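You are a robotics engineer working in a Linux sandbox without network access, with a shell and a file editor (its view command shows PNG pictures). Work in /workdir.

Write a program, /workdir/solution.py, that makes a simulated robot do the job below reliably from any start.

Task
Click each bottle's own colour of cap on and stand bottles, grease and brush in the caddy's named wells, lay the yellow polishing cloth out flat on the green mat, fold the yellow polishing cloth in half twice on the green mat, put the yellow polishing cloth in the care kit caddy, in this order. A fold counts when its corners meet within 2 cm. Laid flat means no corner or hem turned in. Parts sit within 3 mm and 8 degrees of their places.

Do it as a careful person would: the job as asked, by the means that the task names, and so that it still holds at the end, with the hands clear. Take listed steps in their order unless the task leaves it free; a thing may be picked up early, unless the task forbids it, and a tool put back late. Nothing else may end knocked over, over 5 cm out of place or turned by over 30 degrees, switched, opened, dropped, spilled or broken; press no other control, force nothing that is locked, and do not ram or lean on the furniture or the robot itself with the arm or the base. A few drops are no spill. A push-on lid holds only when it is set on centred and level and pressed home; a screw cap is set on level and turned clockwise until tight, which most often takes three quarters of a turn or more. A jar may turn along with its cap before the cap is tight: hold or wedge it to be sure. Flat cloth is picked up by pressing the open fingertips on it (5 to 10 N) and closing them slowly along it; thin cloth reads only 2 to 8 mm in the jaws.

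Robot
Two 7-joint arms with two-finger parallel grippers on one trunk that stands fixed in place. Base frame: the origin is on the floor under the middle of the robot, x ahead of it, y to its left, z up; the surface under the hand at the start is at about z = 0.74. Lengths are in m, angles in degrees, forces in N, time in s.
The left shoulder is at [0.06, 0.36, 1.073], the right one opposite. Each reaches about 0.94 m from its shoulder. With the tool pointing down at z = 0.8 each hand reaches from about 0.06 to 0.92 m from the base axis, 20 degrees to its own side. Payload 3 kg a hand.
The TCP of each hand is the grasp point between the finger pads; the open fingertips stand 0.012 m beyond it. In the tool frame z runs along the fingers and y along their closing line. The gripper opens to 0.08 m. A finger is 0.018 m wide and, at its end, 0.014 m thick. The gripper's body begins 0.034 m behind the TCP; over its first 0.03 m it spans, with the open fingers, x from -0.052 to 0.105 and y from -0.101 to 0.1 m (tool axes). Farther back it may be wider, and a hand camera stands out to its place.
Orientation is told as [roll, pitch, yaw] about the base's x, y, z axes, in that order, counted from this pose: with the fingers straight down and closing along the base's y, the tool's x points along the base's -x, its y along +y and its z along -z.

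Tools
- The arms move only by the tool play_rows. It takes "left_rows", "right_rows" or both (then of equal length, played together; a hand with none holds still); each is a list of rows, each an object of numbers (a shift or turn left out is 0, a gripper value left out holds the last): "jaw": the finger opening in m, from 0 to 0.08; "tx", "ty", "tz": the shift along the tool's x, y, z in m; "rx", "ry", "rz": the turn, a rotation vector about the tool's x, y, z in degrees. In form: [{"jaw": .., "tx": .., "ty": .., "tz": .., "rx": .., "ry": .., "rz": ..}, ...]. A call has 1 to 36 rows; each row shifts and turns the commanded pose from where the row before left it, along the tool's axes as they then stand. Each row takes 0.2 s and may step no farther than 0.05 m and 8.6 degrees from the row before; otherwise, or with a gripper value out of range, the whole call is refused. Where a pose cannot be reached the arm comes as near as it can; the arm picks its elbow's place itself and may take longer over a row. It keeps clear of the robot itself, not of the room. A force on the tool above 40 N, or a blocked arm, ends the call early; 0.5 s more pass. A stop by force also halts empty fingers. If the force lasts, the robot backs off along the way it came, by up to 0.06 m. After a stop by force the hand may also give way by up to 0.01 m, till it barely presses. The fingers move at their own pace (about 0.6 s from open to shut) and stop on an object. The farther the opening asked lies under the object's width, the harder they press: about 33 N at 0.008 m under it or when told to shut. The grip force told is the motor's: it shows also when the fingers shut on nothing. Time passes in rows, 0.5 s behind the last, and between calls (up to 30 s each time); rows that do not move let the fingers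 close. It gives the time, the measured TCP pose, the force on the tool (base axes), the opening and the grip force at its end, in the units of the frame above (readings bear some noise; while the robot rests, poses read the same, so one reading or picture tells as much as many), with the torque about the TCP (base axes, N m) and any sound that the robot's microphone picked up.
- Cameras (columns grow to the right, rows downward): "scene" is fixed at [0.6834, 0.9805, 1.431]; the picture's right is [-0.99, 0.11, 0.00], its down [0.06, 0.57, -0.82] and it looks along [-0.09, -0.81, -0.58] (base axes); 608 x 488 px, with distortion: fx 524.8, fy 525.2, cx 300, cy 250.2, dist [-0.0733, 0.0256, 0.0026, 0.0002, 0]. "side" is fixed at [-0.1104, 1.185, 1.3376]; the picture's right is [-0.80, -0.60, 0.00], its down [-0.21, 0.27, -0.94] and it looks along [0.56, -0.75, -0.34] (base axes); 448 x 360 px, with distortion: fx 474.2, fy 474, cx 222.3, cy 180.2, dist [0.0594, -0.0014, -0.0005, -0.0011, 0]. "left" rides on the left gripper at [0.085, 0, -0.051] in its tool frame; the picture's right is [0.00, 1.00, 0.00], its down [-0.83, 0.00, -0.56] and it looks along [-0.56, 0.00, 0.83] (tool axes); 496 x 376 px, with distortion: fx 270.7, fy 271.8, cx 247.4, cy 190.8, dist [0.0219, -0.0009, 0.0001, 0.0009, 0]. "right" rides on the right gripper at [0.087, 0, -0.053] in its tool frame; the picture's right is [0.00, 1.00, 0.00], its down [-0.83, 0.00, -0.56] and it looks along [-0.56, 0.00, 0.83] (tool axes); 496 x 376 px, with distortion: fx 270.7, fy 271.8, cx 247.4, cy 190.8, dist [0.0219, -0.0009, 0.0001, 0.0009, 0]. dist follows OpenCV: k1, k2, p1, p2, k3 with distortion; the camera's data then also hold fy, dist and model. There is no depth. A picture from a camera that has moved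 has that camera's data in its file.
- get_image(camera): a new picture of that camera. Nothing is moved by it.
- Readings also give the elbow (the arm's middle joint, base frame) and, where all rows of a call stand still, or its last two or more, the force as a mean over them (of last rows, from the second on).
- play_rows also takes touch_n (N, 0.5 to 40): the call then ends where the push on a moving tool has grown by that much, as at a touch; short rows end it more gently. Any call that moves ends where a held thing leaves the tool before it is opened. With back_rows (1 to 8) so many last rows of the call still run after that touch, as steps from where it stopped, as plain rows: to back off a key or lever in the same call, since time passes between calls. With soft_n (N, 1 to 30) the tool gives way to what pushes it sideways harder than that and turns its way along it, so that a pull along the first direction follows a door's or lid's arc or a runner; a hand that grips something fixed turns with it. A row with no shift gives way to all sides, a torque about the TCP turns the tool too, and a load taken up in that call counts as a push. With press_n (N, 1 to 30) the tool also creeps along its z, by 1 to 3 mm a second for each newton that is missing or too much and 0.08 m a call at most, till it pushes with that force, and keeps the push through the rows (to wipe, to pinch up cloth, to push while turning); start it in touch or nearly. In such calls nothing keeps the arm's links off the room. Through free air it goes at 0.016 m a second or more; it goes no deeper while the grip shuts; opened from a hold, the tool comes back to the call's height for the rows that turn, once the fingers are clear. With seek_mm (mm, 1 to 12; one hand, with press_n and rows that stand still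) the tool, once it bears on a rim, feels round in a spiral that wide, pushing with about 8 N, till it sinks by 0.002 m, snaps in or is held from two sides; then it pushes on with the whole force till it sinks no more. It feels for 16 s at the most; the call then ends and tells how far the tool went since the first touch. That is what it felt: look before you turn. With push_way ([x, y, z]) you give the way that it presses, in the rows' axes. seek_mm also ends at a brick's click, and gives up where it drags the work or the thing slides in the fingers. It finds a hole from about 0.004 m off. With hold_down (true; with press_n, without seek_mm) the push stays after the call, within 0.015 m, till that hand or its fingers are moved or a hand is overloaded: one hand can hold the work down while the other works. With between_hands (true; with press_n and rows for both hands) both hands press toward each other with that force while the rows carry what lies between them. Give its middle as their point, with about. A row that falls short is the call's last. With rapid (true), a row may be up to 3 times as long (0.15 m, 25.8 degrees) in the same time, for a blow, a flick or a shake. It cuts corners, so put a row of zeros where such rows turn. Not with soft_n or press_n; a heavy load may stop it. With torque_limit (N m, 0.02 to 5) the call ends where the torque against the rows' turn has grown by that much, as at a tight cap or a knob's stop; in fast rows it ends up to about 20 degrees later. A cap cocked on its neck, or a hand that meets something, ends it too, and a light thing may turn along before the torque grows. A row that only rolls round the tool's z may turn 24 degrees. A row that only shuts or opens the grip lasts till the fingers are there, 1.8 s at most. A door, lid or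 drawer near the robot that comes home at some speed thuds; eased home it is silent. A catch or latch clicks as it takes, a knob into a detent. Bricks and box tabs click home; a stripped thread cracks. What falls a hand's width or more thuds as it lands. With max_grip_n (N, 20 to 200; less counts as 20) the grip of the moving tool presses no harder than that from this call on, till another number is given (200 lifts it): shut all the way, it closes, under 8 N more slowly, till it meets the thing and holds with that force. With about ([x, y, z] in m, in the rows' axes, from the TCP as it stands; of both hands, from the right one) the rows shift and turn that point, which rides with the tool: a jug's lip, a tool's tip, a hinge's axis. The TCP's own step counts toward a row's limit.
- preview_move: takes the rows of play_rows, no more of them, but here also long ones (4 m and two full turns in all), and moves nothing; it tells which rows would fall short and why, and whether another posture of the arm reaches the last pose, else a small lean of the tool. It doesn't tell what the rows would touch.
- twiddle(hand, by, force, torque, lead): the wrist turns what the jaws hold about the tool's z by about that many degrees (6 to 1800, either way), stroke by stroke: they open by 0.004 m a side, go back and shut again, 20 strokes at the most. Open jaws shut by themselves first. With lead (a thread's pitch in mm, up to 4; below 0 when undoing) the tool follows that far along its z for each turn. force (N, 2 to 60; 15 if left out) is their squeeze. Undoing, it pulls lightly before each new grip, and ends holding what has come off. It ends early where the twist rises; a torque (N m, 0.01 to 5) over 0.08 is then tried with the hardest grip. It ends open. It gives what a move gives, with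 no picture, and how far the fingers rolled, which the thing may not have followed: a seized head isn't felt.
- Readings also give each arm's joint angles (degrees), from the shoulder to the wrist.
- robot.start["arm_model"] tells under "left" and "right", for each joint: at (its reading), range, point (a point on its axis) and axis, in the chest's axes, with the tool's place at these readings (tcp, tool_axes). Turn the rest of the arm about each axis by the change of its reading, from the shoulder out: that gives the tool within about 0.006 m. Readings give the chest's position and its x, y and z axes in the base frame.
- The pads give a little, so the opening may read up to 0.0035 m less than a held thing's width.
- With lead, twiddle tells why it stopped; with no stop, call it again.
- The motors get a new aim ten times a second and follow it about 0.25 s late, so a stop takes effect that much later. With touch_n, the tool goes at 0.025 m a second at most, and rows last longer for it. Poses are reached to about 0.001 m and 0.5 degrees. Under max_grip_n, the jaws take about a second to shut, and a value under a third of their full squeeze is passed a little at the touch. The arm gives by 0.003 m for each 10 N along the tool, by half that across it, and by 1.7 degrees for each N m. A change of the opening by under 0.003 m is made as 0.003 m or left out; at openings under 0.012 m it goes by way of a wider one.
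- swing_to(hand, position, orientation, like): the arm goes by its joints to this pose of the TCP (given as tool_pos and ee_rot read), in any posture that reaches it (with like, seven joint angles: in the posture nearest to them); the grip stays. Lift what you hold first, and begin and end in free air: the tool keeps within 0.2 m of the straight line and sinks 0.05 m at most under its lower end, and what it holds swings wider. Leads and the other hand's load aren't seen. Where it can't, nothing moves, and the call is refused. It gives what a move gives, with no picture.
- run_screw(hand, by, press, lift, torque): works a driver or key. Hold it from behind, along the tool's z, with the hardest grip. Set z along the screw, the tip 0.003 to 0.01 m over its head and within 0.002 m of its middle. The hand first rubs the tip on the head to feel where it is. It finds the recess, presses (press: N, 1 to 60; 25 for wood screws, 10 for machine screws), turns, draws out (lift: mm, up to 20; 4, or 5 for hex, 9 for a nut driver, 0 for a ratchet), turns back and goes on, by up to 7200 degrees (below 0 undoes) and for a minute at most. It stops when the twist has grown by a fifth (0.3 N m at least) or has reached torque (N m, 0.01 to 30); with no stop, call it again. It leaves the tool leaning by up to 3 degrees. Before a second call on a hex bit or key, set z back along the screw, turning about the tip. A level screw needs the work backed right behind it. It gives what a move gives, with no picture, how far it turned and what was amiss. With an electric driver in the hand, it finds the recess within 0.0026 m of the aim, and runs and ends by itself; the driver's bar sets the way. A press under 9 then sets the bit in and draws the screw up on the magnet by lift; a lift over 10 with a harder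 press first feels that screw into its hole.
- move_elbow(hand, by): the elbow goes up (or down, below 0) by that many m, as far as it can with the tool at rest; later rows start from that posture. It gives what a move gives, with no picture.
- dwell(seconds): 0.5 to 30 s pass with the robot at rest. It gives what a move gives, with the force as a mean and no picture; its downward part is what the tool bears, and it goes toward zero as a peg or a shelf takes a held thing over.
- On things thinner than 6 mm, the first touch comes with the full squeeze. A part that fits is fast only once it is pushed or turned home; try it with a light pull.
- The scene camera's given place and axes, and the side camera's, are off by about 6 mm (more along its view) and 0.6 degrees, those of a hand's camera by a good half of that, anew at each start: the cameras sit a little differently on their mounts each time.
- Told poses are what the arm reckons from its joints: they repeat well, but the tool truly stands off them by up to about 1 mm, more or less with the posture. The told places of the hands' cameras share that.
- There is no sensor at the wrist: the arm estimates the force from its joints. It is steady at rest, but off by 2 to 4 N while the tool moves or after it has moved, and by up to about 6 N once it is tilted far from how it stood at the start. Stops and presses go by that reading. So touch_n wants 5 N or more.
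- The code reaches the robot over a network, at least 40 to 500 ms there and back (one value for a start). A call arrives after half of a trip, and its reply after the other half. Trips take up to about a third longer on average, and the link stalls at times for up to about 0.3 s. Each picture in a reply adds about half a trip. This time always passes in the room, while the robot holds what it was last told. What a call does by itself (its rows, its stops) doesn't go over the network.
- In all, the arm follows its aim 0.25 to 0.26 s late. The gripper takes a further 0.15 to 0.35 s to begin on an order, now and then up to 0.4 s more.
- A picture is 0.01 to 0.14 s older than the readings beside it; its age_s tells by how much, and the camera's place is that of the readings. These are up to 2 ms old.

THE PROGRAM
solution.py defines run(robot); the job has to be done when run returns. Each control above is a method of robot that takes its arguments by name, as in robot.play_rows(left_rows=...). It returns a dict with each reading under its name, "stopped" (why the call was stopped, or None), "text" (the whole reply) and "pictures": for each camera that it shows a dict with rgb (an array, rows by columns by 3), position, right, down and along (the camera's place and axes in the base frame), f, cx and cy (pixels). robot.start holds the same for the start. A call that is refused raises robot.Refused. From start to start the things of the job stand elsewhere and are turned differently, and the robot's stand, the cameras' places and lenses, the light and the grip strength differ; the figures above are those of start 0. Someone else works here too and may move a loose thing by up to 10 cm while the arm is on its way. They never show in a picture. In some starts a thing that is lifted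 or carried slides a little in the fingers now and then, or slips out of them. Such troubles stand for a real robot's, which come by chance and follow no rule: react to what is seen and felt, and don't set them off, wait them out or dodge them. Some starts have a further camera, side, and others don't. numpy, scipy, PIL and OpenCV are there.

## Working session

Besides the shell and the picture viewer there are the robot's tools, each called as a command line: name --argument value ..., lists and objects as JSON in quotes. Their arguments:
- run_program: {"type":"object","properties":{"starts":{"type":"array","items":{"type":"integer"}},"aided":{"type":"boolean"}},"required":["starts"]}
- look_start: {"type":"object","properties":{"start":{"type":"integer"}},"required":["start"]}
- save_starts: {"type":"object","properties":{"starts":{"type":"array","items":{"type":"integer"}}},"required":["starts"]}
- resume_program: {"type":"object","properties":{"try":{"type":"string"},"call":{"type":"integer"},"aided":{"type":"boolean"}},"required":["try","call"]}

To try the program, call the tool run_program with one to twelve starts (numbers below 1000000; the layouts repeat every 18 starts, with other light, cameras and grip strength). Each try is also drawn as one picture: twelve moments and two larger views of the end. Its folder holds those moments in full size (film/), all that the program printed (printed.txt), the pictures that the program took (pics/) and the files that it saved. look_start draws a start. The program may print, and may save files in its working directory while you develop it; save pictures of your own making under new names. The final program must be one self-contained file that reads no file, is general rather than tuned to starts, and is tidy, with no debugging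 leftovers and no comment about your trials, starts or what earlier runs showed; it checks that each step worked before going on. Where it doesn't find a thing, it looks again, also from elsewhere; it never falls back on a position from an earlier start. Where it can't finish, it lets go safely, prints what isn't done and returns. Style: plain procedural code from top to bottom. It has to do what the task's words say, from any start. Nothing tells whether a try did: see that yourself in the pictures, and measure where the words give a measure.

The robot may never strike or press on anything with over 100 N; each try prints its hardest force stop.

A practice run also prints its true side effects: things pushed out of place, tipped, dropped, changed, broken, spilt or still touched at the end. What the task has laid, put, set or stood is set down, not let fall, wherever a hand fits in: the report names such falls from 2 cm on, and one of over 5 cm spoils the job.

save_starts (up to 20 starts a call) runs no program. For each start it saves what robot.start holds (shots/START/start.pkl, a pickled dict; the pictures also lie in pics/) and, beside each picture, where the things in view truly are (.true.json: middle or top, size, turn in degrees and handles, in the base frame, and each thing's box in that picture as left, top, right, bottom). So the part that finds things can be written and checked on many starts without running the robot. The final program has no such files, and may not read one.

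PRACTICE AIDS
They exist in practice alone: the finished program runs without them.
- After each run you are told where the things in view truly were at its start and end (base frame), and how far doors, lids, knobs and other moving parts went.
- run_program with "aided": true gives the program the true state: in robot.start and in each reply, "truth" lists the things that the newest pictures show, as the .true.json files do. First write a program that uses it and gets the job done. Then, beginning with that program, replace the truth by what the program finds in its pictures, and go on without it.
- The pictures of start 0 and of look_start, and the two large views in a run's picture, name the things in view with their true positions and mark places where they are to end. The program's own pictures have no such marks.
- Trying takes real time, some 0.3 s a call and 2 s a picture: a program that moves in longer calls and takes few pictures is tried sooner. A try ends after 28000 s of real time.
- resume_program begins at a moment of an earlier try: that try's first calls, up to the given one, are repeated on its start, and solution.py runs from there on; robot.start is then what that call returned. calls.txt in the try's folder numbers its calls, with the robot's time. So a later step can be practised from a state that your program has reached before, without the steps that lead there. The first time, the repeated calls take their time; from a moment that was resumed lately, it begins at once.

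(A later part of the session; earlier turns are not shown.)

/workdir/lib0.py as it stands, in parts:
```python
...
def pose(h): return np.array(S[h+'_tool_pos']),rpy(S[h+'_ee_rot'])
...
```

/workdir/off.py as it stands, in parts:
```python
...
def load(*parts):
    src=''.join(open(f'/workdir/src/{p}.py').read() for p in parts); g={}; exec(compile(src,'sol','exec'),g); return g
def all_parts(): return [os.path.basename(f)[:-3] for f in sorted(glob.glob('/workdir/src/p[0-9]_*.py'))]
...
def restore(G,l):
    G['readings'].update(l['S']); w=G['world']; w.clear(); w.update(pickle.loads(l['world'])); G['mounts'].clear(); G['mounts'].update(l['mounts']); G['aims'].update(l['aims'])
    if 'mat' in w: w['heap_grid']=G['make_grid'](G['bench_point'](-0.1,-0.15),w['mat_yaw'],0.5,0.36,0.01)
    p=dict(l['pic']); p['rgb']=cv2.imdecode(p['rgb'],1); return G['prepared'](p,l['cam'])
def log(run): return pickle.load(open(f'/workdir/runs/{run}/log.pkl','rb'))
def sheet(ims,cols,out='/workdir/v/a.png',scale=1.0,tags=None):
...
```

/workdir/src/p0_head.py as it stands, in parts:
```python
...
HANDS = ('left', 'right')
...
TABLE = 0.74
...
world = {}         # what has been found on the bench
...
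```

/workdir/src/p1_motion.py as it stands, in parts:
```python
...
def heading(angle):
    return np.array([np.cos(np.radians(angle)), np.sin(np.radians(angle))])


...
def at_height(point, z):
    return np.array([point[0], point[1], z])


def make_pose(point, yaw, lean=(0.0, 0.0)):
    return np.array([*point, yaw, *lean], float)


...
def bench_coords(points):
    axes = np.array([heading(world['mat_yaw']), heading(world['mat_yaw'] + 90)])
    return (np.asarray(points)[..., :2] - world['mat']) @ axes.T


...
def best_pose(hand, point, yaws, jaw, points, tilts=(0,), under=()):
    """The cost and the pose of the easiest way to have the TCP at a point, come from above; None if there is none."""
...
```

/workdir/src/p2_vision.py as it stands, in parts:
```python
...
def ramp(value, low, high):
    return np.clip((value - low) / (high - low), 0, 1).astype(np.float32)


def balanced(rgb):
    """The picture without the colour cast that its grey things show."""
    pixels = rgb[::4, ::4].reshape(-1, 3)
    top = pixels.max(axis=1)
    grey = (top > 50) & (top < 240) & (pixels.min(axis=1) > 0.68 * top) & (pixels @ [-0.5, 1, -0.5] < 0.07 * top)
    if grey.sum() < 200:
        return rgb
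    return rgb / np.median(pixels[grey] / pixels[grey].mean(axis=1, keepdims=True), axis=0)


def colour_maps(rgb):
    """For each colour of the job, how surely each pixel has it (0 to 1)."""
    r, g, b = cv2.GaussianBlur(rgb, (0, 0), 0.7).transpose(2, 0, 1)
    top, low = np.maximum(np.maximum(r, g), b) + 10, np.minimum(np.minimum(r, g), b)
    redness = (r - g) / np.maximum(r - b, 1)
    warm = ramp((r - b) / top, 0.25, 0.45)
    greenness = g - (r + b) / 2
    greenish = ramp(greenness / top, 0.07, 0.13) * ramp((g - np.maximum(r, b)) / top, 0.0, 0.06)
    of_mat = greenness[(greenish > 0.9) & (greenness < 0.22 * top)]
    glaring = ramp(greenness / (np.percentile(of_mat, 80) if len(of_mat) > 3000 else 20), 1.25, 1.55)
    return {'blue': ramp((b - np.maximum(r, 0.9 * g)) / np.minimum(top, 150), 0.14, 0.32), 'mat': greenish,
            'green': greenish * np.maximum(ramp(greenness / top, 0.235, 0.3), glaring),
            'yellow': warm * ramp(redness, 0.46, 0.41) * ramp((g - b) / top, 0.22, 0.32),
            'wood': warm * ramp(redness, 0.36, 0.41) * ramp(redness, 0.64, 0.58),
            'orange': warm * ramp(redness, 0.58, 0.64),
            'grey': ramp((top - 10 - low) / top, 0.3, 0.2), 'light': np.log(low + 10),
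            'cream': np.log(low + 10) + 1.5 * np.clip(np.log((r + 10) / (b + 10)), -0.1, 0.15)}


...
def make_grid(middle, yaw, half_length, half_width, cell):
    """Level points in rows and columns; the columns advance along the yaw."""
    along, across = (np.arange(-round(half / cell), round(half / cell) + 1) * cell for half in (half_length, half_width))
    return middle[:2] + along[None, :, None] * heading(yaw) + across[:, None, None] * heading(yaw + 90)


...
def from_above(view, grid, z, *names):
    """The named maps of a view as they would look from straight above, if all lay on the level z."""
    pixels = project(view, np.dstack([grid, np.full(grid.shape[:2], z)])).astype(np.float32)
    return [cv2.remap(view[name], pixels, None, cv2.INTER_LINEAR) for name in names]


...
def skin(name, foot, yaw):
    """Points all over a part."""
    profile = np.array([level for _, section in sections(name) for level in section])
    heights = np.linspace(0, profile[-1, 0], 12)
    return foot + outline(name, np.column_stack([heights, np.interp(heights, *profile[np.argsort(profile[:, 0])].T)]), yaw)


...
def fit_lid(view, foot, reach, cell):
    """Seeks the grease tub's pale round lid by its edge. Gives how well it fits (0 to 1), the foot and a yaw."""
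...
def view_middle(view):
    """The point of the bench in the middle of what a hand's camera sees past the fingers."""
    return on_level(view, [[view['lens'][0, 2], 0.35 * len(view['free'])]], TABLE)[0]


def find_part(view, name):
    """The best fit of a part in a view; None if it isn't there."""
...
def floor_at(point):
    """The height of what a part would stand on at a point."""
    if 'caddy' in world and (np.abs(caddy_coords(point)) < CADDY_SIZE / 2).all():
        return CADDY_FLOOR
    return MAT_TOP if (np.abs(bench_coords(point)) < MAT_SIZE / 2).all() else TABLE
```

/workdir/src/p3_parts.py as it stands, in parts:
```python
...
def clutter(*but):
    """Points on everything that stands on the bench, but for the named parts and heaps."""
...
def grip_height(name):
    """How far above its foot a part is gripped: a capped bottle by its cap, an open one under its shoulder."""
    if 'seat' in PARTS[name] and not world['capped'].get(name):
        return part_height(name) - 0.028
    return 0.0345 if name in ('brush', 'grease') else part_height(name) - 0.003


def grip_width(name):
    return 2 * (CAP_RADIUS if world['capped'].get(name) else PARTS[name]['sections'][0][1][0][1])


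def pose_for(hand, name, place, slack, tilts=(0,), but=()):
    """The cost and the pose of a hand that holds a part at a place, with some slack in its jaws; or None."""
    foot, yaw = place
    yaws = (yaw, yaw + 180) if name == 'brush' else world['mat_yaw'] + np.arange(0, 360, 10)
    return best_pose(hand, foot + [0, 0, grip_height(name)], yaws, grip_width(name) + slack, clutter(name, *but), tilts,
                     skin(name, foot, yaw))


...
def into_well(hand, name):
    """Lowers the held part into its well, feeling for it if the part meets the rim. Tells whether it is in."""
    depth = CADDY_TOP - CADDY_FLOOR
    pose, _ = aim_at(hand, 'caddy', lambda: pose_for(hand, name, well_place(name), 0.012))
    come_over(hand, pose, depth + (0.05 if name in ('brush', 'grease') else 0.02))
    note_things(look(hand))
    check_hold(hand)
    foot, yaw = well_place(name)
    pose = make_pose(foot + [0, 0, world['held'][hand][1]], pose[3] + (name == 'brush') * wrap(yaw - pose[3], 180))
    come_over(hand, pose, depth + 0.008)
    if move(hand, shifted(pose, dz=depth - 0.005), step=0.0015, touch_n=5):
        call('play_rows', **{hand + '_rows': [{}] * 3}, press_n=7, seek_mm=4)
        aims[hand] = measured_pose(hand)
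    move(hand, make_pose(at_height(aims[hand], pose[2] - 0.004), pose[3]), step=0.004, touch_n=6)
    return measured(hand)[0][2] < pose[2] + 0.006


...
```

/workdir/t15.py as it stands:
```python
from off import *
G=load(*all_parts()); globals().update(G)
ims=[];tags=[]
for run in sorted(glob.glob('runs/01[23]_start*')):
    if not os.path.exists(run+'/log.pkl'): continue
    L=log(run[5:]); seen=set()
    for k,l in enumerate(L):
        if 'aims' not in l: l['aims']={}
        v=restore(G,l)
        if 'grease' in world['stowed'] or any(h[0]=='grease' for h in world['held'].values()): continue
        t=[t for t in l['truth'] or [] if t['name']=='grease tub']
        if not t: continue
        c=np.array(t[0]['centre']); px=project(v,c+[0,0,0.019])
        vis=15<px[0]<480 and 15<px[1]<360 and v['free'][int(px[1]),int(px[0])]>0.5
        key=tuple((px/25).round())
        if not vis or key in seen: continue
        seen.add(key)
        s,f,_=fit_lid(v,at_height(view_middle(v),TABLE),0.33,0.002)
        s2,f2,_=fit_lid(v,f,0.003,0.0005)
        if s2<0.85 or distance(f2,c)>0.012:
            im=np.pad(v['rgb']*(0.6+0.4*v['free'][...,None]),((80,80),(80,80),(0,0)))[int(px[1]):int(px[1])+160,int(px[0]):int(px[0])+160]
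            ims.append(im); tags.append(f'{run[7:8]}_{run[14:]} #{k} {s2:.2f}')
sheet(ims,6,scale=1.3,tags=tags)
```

```bash
cd /workdir; for s in 0 1 2 3 4 8; do echo "=== $s"; grep -E "into_well|since the first|Trying|meet|!.*(stop|reach)" runs/014_start$s/out.txt | cut -c1-150; done; for s in 5 13; do echo "=== $s";  sed -n '/stand_in_well (brush/,/Traceback/p' runs/014_start$s/out.txt | cut -c1-210 | head -42; done
```

```text
=== 0
  into_well (right,brush) t 84.5 #11
  into_well (right,grease) t 109.8 #15
    ! 134.4 ['the right tool went since the first touch: [-0.0067, -0.0071, -0.0001]']
  into_well (right,wash) t 148.5 #19
  into_well (right,oil) t 170.8 #23
=== 1
  into_well (right,brush) t 88.4 #11
  into_well (right,grease) t 117.2 #15
  into_well (right,wash) t 143.4 #19
  into_well (right,oil) t 167.3 #23
=== 2
  into_well (left,brush) t 101.7 #11
  into_well (left,grease) t 150.2 #16
  into_well (left,wash) t 176.1 #20
  into_well (left,oil) t 202.6 #24
=== 3
  into_well (right,brush) t 125.1 #16
  into_well (right,grease) t 153.5 #20
  into_well (right,wash) t 178.2 #24
  into_well (left,oil) t 201.4 #28
    ! 220.0 ['the left tool went since the first touch: [-0.0033, -0.0012, -0.0177]', 'stopped in row 3 (left hand): it sank and bears again, or is he
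=== 4
  into_well (right,brush) t 86.5 #11
  into_well (right,grease) t 111.4 #15
    ! 124.0 ['the right tool went since the first touch: [0.0003, 0.0004, -0.0164]', 'stopped in row 3 (right hand): it sank and bears again, or is he
  into_well (right,wash) t 137.7 #19
  into_well (right,oil) t 160.0 #23
=== 8
  into_well (right,brush) t 95.8 #12
  into_well (right,grease) t 169.5 #21
  into_well (right,wash) t 194.1 #25
    ! 219.8 ['the right tool went since the first touch: [-0.0003, 0.0004, -0.0017]']
  into_well (left,oil) t 235.2 #29
=== 5
stand_in_well (brush) t 74.9 #10
  calibrate (right) t 74.9 #10
  pick (right,brush) t 74.9 #10
    note_things (dict,brush) -> (brush,caddy) t 77.3 #11
    lower (right,[0.5366, 0.1542, 0.7745, -20.5859, 0.0, -0.0],0.0195,0.0000,7) -> -0.0003 t 82.7 #11
  into_well (right,brush) t 85.2 #11
    note_things (dict,caddy) -> (oil,wash,caddy) t 88.1 #12
    note_things (dict) -> (caddy) t 90.8 #13
   -> True
  note_things (dict) -> (oil,caddy) t 99.8 #14
stand_in_well (grease) t 99.8 #14
  calibrate (right) t 99.8 #14
  pick (right,grease) t 99.8 #14
    note_things (dict,grease) -> (wash) t 102.7 #15
    search (grease) t 102.7 #15
      note_things (dict) -> (oil,grease,wash,caddy) t 113.7 #16
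Trying again: the right hand has no way to the grease.
recover () t 113.7 #16
search (caddy,oil,wash,grease) t 113.7 #16
  note_things (dict) -> (oil,grease,wash,caddy) t 115.3 #17
  note_things (dict) -> (oil,wash) t 125.6 #18
stand_in_well (grease) t 125.6 #18
  calibrate (right) t 125.6 #18
  pick (right,grease) t 125.6 #18
    note_things (dict,grease) -> (wash) t 129.2 #19
    search (grease) t 129.2 #19
      ! 137.5 ['right hand out of reach, approached as far as the arm can: row 1']
      note_things (dict) -> (oil,grease,wash,caddy) t 142.3 #20
    note_things (dict,grease) -> (wash) t 152.7 #21
    search (grease) t 152.7 #21
      note_things (dict) -> (oil,grease,wash,caddy) t 163.2 #22
Trying again: the right hand has no way to the grease.
recover () t 163.2 #22
search (caddy,oil,wash,grease) t 163.2 #22
  note_things (dict) -> (oil,grease,wash,caddy) t 165.7 #23
  note_things (dict) -> (oil,wash) t 175.8 #24
stand_in_well (grease) t 175.8 #24
  calibrate (right) t 175.8 #24
  pick (right,grease) t 175.8 #24
    note_things (dict,grease) -> (wash) t 180.2 #25
    search (grease) t 180.2 #25
      note_things (dict) -> (grease,wash,caddy) t 190.4 #26
=== 13
stand_in_well (brush) t 67.5 #10
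  shift (brush,(left)) t 67.5 #10
    calibrate (right) t 67.5 #10
    pick (right,brush,(0,10,-10,20,-20,-30)) t 67.5 #10
      note_things (dict,brush) -> (caddy,brush) t 71.6 #11
Trying again: the right hand has no way to the brush.
recover () t 71.6 #11
search (caddy,oil,wash,brush,grease) t 71.6 #11
  ! 73.3 ['right hand out of reach, approached as far as the arm can: row 1']
  note_things (dict) -> (wash,caddy,grease,oil) t 76.3 #12
  note_things (dict) -> (wash,grease,oil) t 79.3 #13
  note_things (dict) -> () t 82.0 #14
  note_things (dict) -> (wash) t 85.2 #15
  note_things (dict) -> (caddy,grease) t 88.8 #16
  note_things (dict) -> (wash,grease,oil) t 92.4 #17
  note_things (dict) -> (brush) t 95.6 #18
stand_in_well (brush) t 95.6 #18
  shift (brush,(left)) t 95.6 #18
    calibrate (right) t 95.6 #18
    pick (right,brush,(0,10,-10,20,-20,-30)) t 95.6 #18
      note_things (dict,brush) -> (caddy,brush) t 99.9 #19
Trying again: the right hand has no way to the brush.
recover () t 99.9 #19
search (caddy,oil,wash,brush,grease) t 99.9 #19
  note_things (dict) -> (wash,caddy,grease,oil) t 103.5 #20
  note_things (dict) -> (wash,grease,oil) t 107.5 #21
  note_things (dict) -> () t 110.8 #22
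  note_things (dict) -> (wash) t 114.8 #23
  note_things (dict) -> (caddy,grease) t 119.2 #24
  note_things (dict) -> (wash,grease,oil) t 122.8 #25
  note_things (dict) -> (brush) t 126.0 #26
stand_in_well (brush) t 126.0 #26
  shift (brush,(left)) t 126.0 #26
Trying again: no hand can get at the brush.
Traceback (most recent call last):
```

```bash
cd /workdir; cat > t20.py <<'EOF'
from off import *
G=load(*all_parts()); globals().update(G)
ims=[];tags=[]
for run,ks in (('014_start5',(14,15,18)),('014_start13',(10,18,25))):
    L=log(run)
    for k in ks:
        v=restore(G,L[k]); ims.append(v['rgb']*(0.6+0.4*v['free'][...,None])); tags.append(f'{run[-6:]} #{k}')
        if run[-1]=='5':
            s,f,_=fit_lid(v,at_height(view_middle(v),TABLE),0.33,0.002); print(s,f,fit_lid(v,f,0.003,0.0005), fit_lid(v,world['parts']['grease'][0],0.005,0.0005))
        else:
            print(find_part(v,'brush'),world['parts'].get('brush'),[ (h,pose_for(h,'brush',world['parts']['brush'],0.016,(0,10,-10,20,-20,-30))) for h in HANDS])
            print(bench_coords(world['parts']['brush'][0]),world['mat'],world['mat_yaw'], floor_at(world['parts']['brush'][0]))
sheet(ims,3,tags=tags)
# lateral errors
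for s in (0,1,2,3,4,8):
    C=pickle.load(open(f'runs/014_start{s}/calls.pkl','rb')); out=[]
    for c in C:
        if c['a'].get('touch_n') in (5,7):
            h=[h for h in HANDS if h+'_rows' in c['a']][0]
            e=(np.array(c['S'][h+'_tool_pos'])-c['aims'][h][:3])*1000; y=c['aims'][h][3]
            out.append('%s(%.1f,%.1f,%.1f)'%(c['by'][-4][:4]+('*' if c['S']['stopped'] else ''),e[:2]@heading(y),e[:2]@heading(y+90),e[2]))
    print(s,' '.join(out))
EOF
python3 t20.py
```

```text
0.7210148572921753 [0.71533772 0.00172885 0.74      ] (0.6159104108810425, array([0.71550458, 0.00103799, 0.74      ]), 0.0) (0.41131293773651123, array([0.66635441, 0.0555188 , 0.74      ]), 0.0)
0.9607375860214233 [0.67127413 0.05943349 0.74      ] (0.9626832008361816, array([0.67103655, 0.05900353, 0.74      ]), 0.0) (0.9627430438995361, array([0.67103238, 0.05900443, 0.74      ]), 0.0)
0.71983802318573 [0.71492318 0.00242528 0.74      ] (0.6172727346420288, array([0.71512487, 0.0019905 , 0.74      ]), 0.0) (0.494087278842926, array([0.66790156, 0.05402149, 0.74      ]), 0.0)
(0.8746178150177002, array([ 0.47285821, -0.08614646,  0.74      ]), 80.6058164931431) (array([ 0.47308801, -0.08519315,  0.74      ]), 80.38568904033848) [('left', None), ('right', (np.float64(5.903893668754235), array([  0.47308801,  -0.08519315,   0.7775    ,  80.38568904,
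        -5.01045051, -29.57863056])))]
[-0.29516779  0.09685593] [ 0.76932536 -0.17872668] 0.6437457203865069 0.74
(0.8800403475761414, array([ 0.47291981, -0.08564943,  0.74      ]), 80.50244854808668) (array([ 0.47284386, -0.08626152,  0.74      ]), 81.19817406114107) [('left', None), ('right', (np.float64(5.909146076479933), array([  0.47284386,  -0.08626152,   0.7775    ,  81.19817406,
        -4.59051989, -29.64670516])))]
[-0.29542393  0.09579037] [ 0.76932536 -0.17872668] 0.6437457203865069 0.74
(0.8679836988449097, array([ 0.47297779, -0.08606775,  0.74      ]), 81.01565664274688) (array([ 0.47291981, -0.08564943,  0.74      ]), 80.50244854808668) [('left', (np.float64(6.339793891034523), array([ 4.72919813e-01, -8.56494347e-02,  7.77500000e-01, -9.94975515e+01,
        4.95016370e+00,  2.95887796e+01]))), ('right', None)]
[-0.2953411   0.09640156] [ 0.76932536 -0.17872668] 0.6437457203865069 0.74
0 g(0.7,-0.4,-0.4) g*(1.1,0.0,5.1) g(-0.6,0.1,-1.1) g*(-0.1,-0.2,3.8) g(0.2,-0.5,-1.0) g(-0.1,-0.4,-0.4) g(-0.4,0.3,-0.4) g*(-0.3,-0.1,3.9) g(-0.0,-0.2,-0.9) g(0.2,0.1,-0.2) g(-0.1,-0.3,-0.1) g(0.7,-0.1,0.7)
1 g(-0.4,-0.2,-0.7) g*(0.1,0.2,4.5) g(-0.0,-0.1,-0.2) g*(-0.1,0.0,4.5) g(-0.0,-0.3,-0.6) g(0.4,-0.5,0.3) g(-0.4,0.5,0.5) g(0.2,0.2,0.4) g(0.6,0.3,0.7) g(0.1,-0.2,0.0) g(-0.7,0.8,0.7) g(-0.2,0.4,0.1)
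2 g(0.1,-0.4,0.2) g*(-0.7,0.4,5.6) g(0.1,-0.3,-0.3) g*(0.8,-0.4,5.2) g(0.1,0.5,-0.2) g(0.1,0.7,1.1) g(0.0,0.0,-1.1) g*(-0.1,0.2,7.1) g(-0.1,0.6,-0.1) g(-0.3,-0.8,0.2) g(-0.0,0.2,-0.1) g(0.1,-0.3,0.6) g(0.2,0.8,-0.8) g(0.0,0.3,0.7)
3 g(0.2,-0.4,-0.4) g*(0.2,-0.7,5.2) g(-0.4,-0.0,0.0) g*(-0.2,0.0,8.1) g(-0.0,0.3,-0.1) g*(0.6,0.3,4.8) g(0.1,0.0,0.0) g(-0.6,-0.3,-0.4) g(-0.4,-0.1,-0.3) g(-0.4,0.2,0.2) g(0.0,-0.4,0.1) g(-0.7,-0.2,0.6) g(-0.6,0.2,0.7) g*(0.6,-0.6,5.0)
4 g(-0.4,0.1,-0.3) g*(0.4,-0.4,5.0) g(0.4,-0.6,-0.1) g*(-0.3,-0.2,5.3) g(-0.8,0.1,0.2) g(-0.1,0.3,-0.1) g(-0.3,0.4,0.1) g*(-0.5,-0.0,3.8) g(-0.1,-0.7,-0.5) g(-0.8,-0.9,0.0) g(0.1,-0.3,0.1) g(0.0,-0.6,0.1)
8 g(0.1,-0.9,0.2) g*(0.4,-0.5,5.4) g(-0.7,0.5,0.1) g*(-0.1,-0.4,5.0) g(-0.1,-0.5,-0.6) g(-0.7,0.7,0.8) g(-0.0,-0.7,0.3) g*(-0.1,0.6,8.0) g(-0.6,-0.1,-0.9) g(-0.3,-0.3,0.0) g(0.0,-0.4,-0.1) g*(0.5,-0.6,0.8) g(-0.0,0.8,-0.7) g(-0.3,-0.6,0.2)
```

View /workdir/v/a.png

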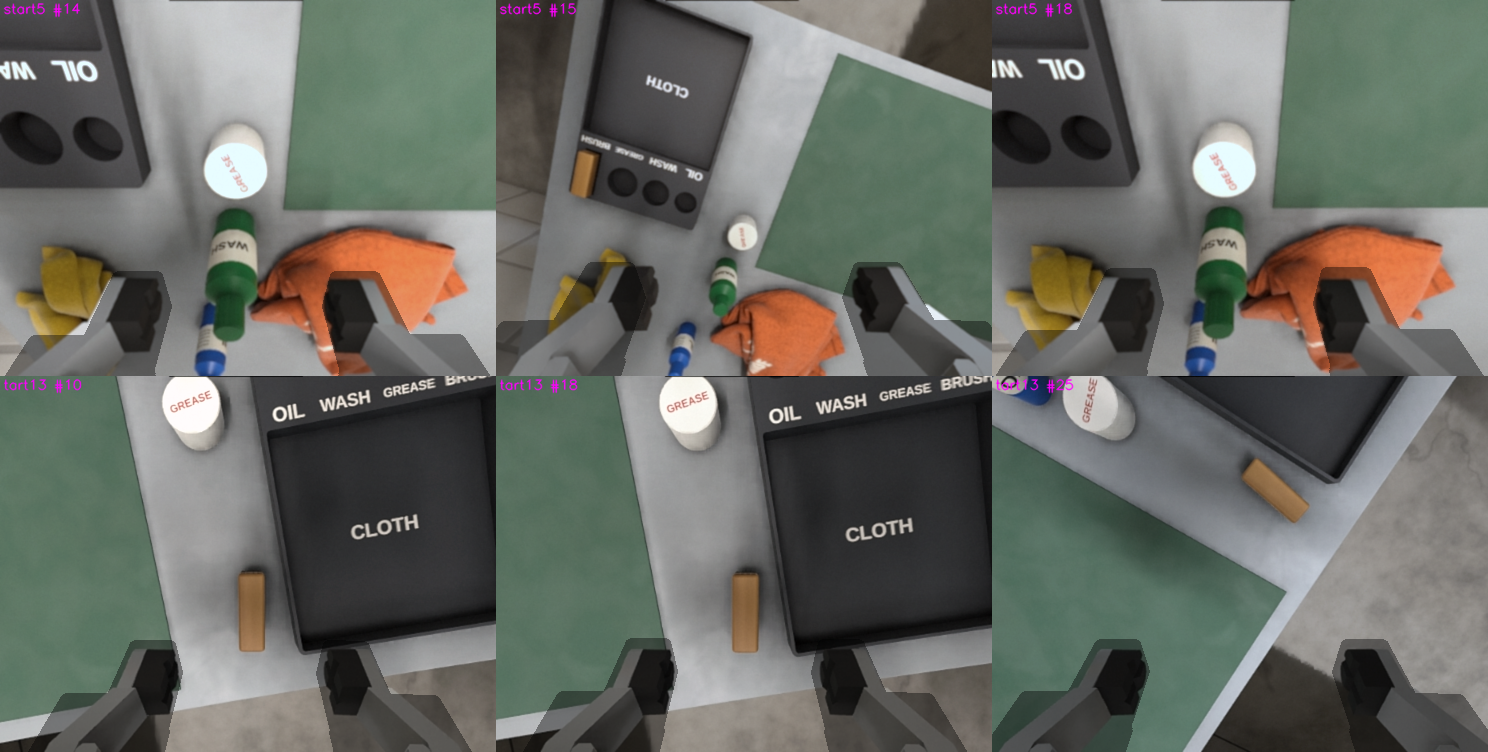

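```bash
cd /workdir; python3 - <<'EOF'
p='src/p2_vision.py'; s=open(p).read()
s=s.replace("""    return rgb / np.median(pixels[grey] / pixels[grey].mean(axis=1, keepdims=True), axis=0)
""","""    cast = np.median(pixels[grey] / pixels[grey].mean(axis=1, keepdims=True), axis=0)
    return np.minimum(rgb / cast, 250 / cast.max())
""")
open(p,'w').write(s)
p='src/p3_parts.py'; s=open(p).read()
s=s.replace("""    return best_pose(hand, foot + [0, 0, grip_height(name)], yaws, grip_width(name) + slack, clutter(name, *but), tilts,
                     skin(name, foot, yaw))
""","""    heights = [world['held'][hand][1]] if hand in world['held'] else grip_height(name) + np.array([0.0, 0.0045])
    points, own = clutter(name, *but), skin(name, foot, yaw)
    options = [best_pose(hand, foot + [0, 0, height], yaws, grip_width(name) + slack, points, tilts, own) for height in heights]
    return min([(option[0] + rank, option[1]) for rank, option in enumerate(options) if option], key=lambda option: option[0], default=None)
""")
s=s.replace("def pose_for(hand, name, place, slack","def pose_for(hand, name, place, slack")
s=s.replace("pose = make_pose(foot + [0, 0, world['held'][hand][1]], pose[3]","pose = make_pose(at_height(foot, pose[2]), pose[3]")
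open(p,'w').write(s)
EOF
python3 t20.py | head -8 | cut -c1-250; cat t13.py | head -40; ls runs/008_start0 runs/008_start0/pics | head -40
```

```text
0.7898284196853638 [0.66821288 0.05303009 0.74      ] (0.7144681215286255, array([0.6688019 , 0.05168747, 0.74      ]), 0.0) (0.5532926321029663, array([0.66831924, 0.05380161, 0.74      ]), 0.0)
0.9592769742012024 [0.67127024 0.05944939 0.74      ] (0.9610889554023743, array([0.67103123, 0.05908297, 0.74      ]), 0.0) (0.9610635042190552, array([0.67102981, 0.05907174, 0.74      ]), 0.0)
0.8867272138595581 [0.6681178  0.05363298 0.74      ] (0.7889829874038696, array([0.66843338, 0.05264883, 0.74      ]), 0.0) (0.7193629145622253, array([0.66833884, 0.05402149, 0.74      ]), 0.0)
(0.8746178150177002, array([ 0.47285821, -0.08614646,  0.74      ]), 80.6058164931431) (array([ 0.47308801, -0.08519315,  0.74      ]), 80.38568904033848) [('left', (np.float64(4.08641839293022), array([ 4.73088008e-01, -8.51931454e-02,  7.79000000e-
       -0.00000000e+00, -0.00000000e+00]))), ('right', (np.float64(3.639705292300723), array([ 0.47308801, -0.08519315,  0.779     , 80.38568904,  0.        ,
        0.        ])))]
[-0.29516779  0.09685593] [ 0.76932536 -0.17872668] 0.6437457203865069 0.74
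(0.8800403475761414, array([ 0.47291981, -0.08564943,  0.74      ]), 80.50244854808668) (array([ 0.47284386, -0.08626152,  0.74      ]), 81.19817406114107) [('left', (np.float64(4.066465370100383), array([ 4.72843857e-01, -8.62615180e-02,  7.79000000
from off import *
G=load(*all_parts()); globals().update(G)
N={'oil':'oil bottle','wash':'wash bottle','brush':'chain brush','grease':'grease tub'}
class Stop(Exception): pass
for s in range(18):
    st=pickle.load(open(f'shots/{s}/start.pkl','rb')); readings.update(st); world.clear(); T=start_truth(s)+start_truth(s+18)
    world.update(shoulders={hand: np.array(st['arm_model'][hand]['point'][0]) for hand in HANDS},parts={}, held={}, capped={}, stowed=set())
    aims.update({hand: measured_pose(hand) for hand in HANDS}); mounts.clear()
    class R: start=st
    G['robot']=R; find_bench()
    for c in('left','right'): note_heaps(prepared(st['pictures'][c],c))
    try:
        for n in N: t=[t for t in T if t['name']==N[n]][0]; world['parts'][n]=np.r_[t['centre'][:2],TABLE],t['yaw']+90
        caps=list({tuple(t['centre']) for t in T if t['name']=='bottle cap'})
        for n,c in zip(('oil cap','wash cap'),caps): world['parts'][n]=np.r_[c[:2],TABLE],0
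        t=[t for t in T if t['name']=='care kit caddy' and 'centre' in t][0]; world['caddy']=np.r_[t['centre'][:2],t['yaw']+180]; world['parts']['wash cap']
    except Exception as e: print(s,'incomplete'); continue
    o=[]; cur={}
    def fpick(h,n,tilts=(0,)):
        p=pose_for(h,n,world['parts'][n],0.016,tilts)[1]; cur.update(n=n,t=p[4:]@heading(p[3])); del world['parts'][n]
    def fset(h,fh):
        p=free_spot(h,cur['n'],cur['t'],fh); world['parts'][cur['n']]=np.r_[p[:2],floor_at(p)],p[3]; o.append(f"[shift {cur['n']} {h[0]} tilt {cur['t']:.0f} to {np.round(bench_coords(p)+[0.418,0],2)}]")
    G.update(pick=fpick,set_down=fset,calibrate=lambda h:mounts.update({h:np.zeros(6)})); t0=time.time()
    try:
        for b in BOTTLES:
            h=hand_for(b+' cap',lambda:seat_place(b),[b]); mounts[h]=np.zeros(6); o.append(h[0]); del world['parts'][b+' cap']; world['capped'][b]=True
        for n in WELLS:
            h=hand_for(n,lambda:well_place(n)); mounts[h]=np.zeros(6); o.append(h[0]); world['parts'][n]=well_place(n); world['stowed'].add(n)
    except Trouble as e: o.append(str(e))
    print(s,' '.join(o),round(time.time()-t0,1))
runs/008_start0:
calls.txt
film
film.png
log.pkl
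out.txt
pics
printed.txt
solution.py

runs/008_start0/pics:
000_left.json
000_left.png
000_right.json
000_right.png
000_scene.json
000_scene.png
000_side.json
000_side.png
009_scene.json
009_scene.png
017_left.json
017_left.png
022_left.json
022_left.png
025_scene.json
025_scene.png
031_left.json
031_left.png
```

```bash
cd /workdir; cat > t21.py <<'EOF'
from off import *
G=load(*all_parts()); globals().update(G)
L=log('014_start5'); v=restore(G,L[14]); foot=np.array([0.6685,0.052,0.74])
grid=make_grid(foot,0,0.04,0.04,0.0005)
a=from_above(v,grid,0.778,'rgb','cream','light','grey')
print(a[0][80,45:125:8].round(), a[0][80,20].round(), a[0][20,80].round(), a[0][140,80].round(), a[0][80,140].round())
sheet([a[0],(a[1]-5)*300,(a[2]-5)*300,a[3]*255],4,scale=2)
EOF
python3 t21.py
```

```text
[[228. 228. 228.]
 [228. 228. 228.]
 [228. 228. 228.]
 [225. 222. 222.]
 [226. 199. 198.]
 [228. 226. 228.]
 [228. 228. 228.]
 [228. 228. 228.]
 [228. 228. 228.]
 [228. 228. 228.]] [153. 153. 153.] [124. 123. 122.] [173. 173. 171.] [135. 135. 133.]
```

View /workdir/v/a.png

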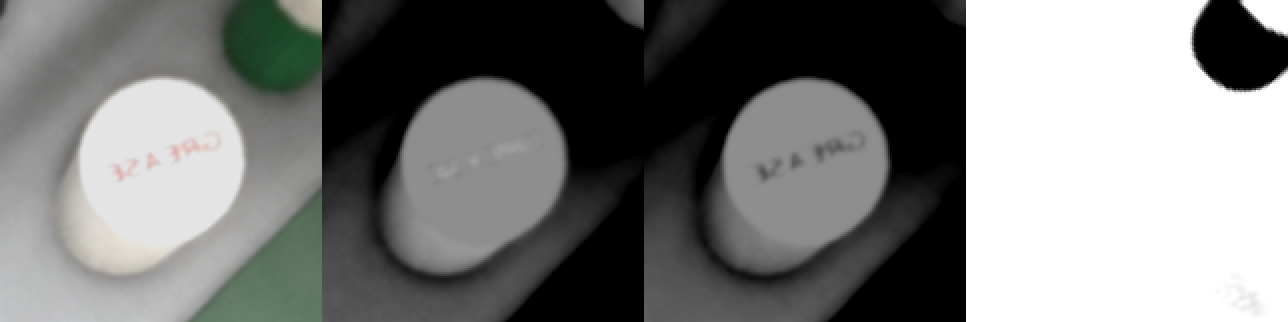

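```bash
cd /workdir; python3 - <<'EOF'
p='src/p2_vision.py'; s=open(p).read()
s=s.replace("""    return np.minimum(rgb / cast, 250 / cast.max())
""","""    glare = ramp(rgb.min(axis=2, keepdims=True), 225, 250)
    return rgb / (cast + glare * (cast.min() - cast))
""")
s=s.replace("np.log((r + 10) / (b + 10)), -0.1, 0.15)","np.log((r + 10) / (b + 10)), -0.1, 0.1)")
open(p,'w').write(s)
EOF
python3 t20.py | head -3 | cut -c1-250; sed -i "s/runs\/01\[23\]_start/runs\/01[34]_start/" t15.py; python3 t15.py; python3 t13.py
```

```text
0.952738881111145 [0.66874367 0.05187706 0.74      ] (0.9545195698738098, array([0.66889115, 0.05155024, 0.74      ]), 0.0) (0.7721322178840637, array([0.669304  , 0.05380161, 0.74      ]), 0.0)
0.959357738494873 [0.67129391 0.05941711 0.74      ] (0.9624444246292114, array([0.67109441, 0.05897823, 0.74      ]), 0.0) (0.9625439643859863, array([0.67109357, 0.05897904, 0.74      ]), 0.0)
0.9544897079467773 [0.66848826 0.0522712  0.74      ] (0.9355502128601074, array([0.66882033, 0.05132135, 0.74      ]), 0.0) (0.6331309080123901, array([0.66804765, 0.05402149, 0.74      ]), 0.0)
0 r r r r r r 0.5
1 l l l l l l 0.5
2 l l l [shift oil l tilt 0 to [0.24 0.09]] l l l 0.9
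3 r [shift oil l tilt 0 to [0.26 0.09]] l r r l l 1.0
4 r r r r r r 0.4
5 r r r [shift wash l tilt 0 to [0.24 0.09]] r l r 0.8
6 l r l r r r 0.5
7 l l l l l l 0.5
8 l l l [shift oil l tilt 0 to [0.24 0.09]] l l l 1.0
9 l l l l l l 0.5
10 l r l r r r 0.4
11 l l l [shift wash l tilt 0 to [0.24 0.09]] l l l 1.0
12 l r l r r r 0.5
13 r r l l r r 0.5
14 l l l l l l 0.6
15 l l l [shift wash l tilt 0 to [0.24 0.09]] l l l 1.3
16 [shift wash l tilt 0 to [0.26 0.09]] l l [shift oil l tilt 0 to [ 0.24 -0.03]] l l l l 1.9
17 l r l [shift oil l tilt 0 to [0.24 0.09]] r r l 1.2
```

View /workdir/v/a.png

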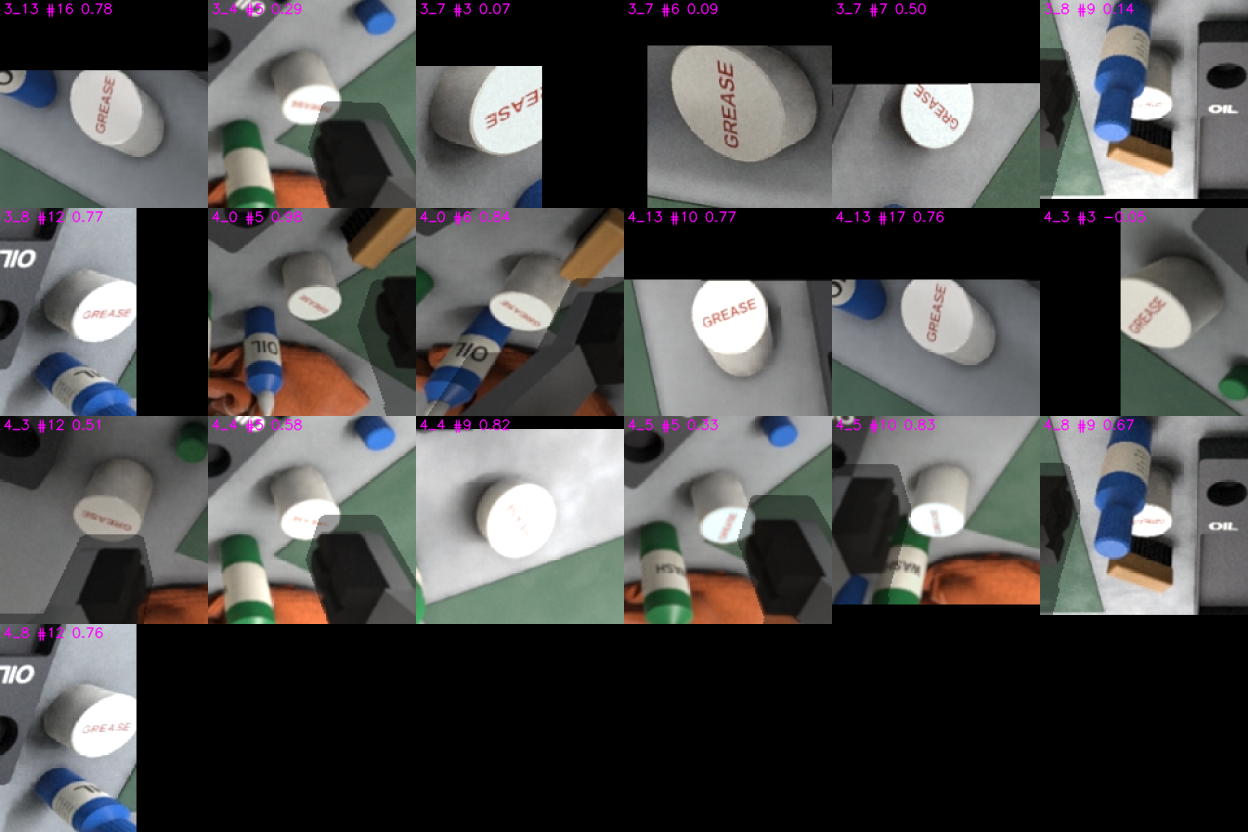

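```bash
cd /workdir; ls runs/008_start{0,4,7,13}/pics/*.png | grep -v 000_ | tr '\n' ' '; python3 - <<'EOF'
import cv2,glob,numpy as np
from off import sheet
fs=[f for s in (0,4,7,13) for f in sorted(glob.glob(f'/workdir/runs/008_start{s}/pics/*.png')) if '000_' not in f and 'scene' not in f]
sheet([cv2.imread(f)[...,::-1] for f in fs[:12]],3,tags=[f[-30:] for f in fs])
EOF
```

```text
runs/008_start0/pics/009_scene.png runs/008_start0/pics/017_left.png runs/008_start0/pics/022_left.png runs/008_start0/pics/025_scene.png runs/008_start0/pics/031_left.png runs/008_start13/pics/008_scene.png runs/008_start13/pics/014_right.png runs/008_start13/pics/020_right.png runs/008_start13/pics/023_scene.png runs/008_start13/pics/029_right.png runs/008_start4/pics/008_scene.png runs/008_start4/pics/016_left.png runs/008_start4/pics/021_left.png runs/008_start4/pics/024_scene.png runs/008_start4/pics/030_left.png runs/008_start7/pics/009_scene.png runs/008_start7/pics/017_left.png runs/008_start7/pics/022_left.png runs/008_start7/pics/025_scene.png runs/008_start7/pics/031_left.png 
```

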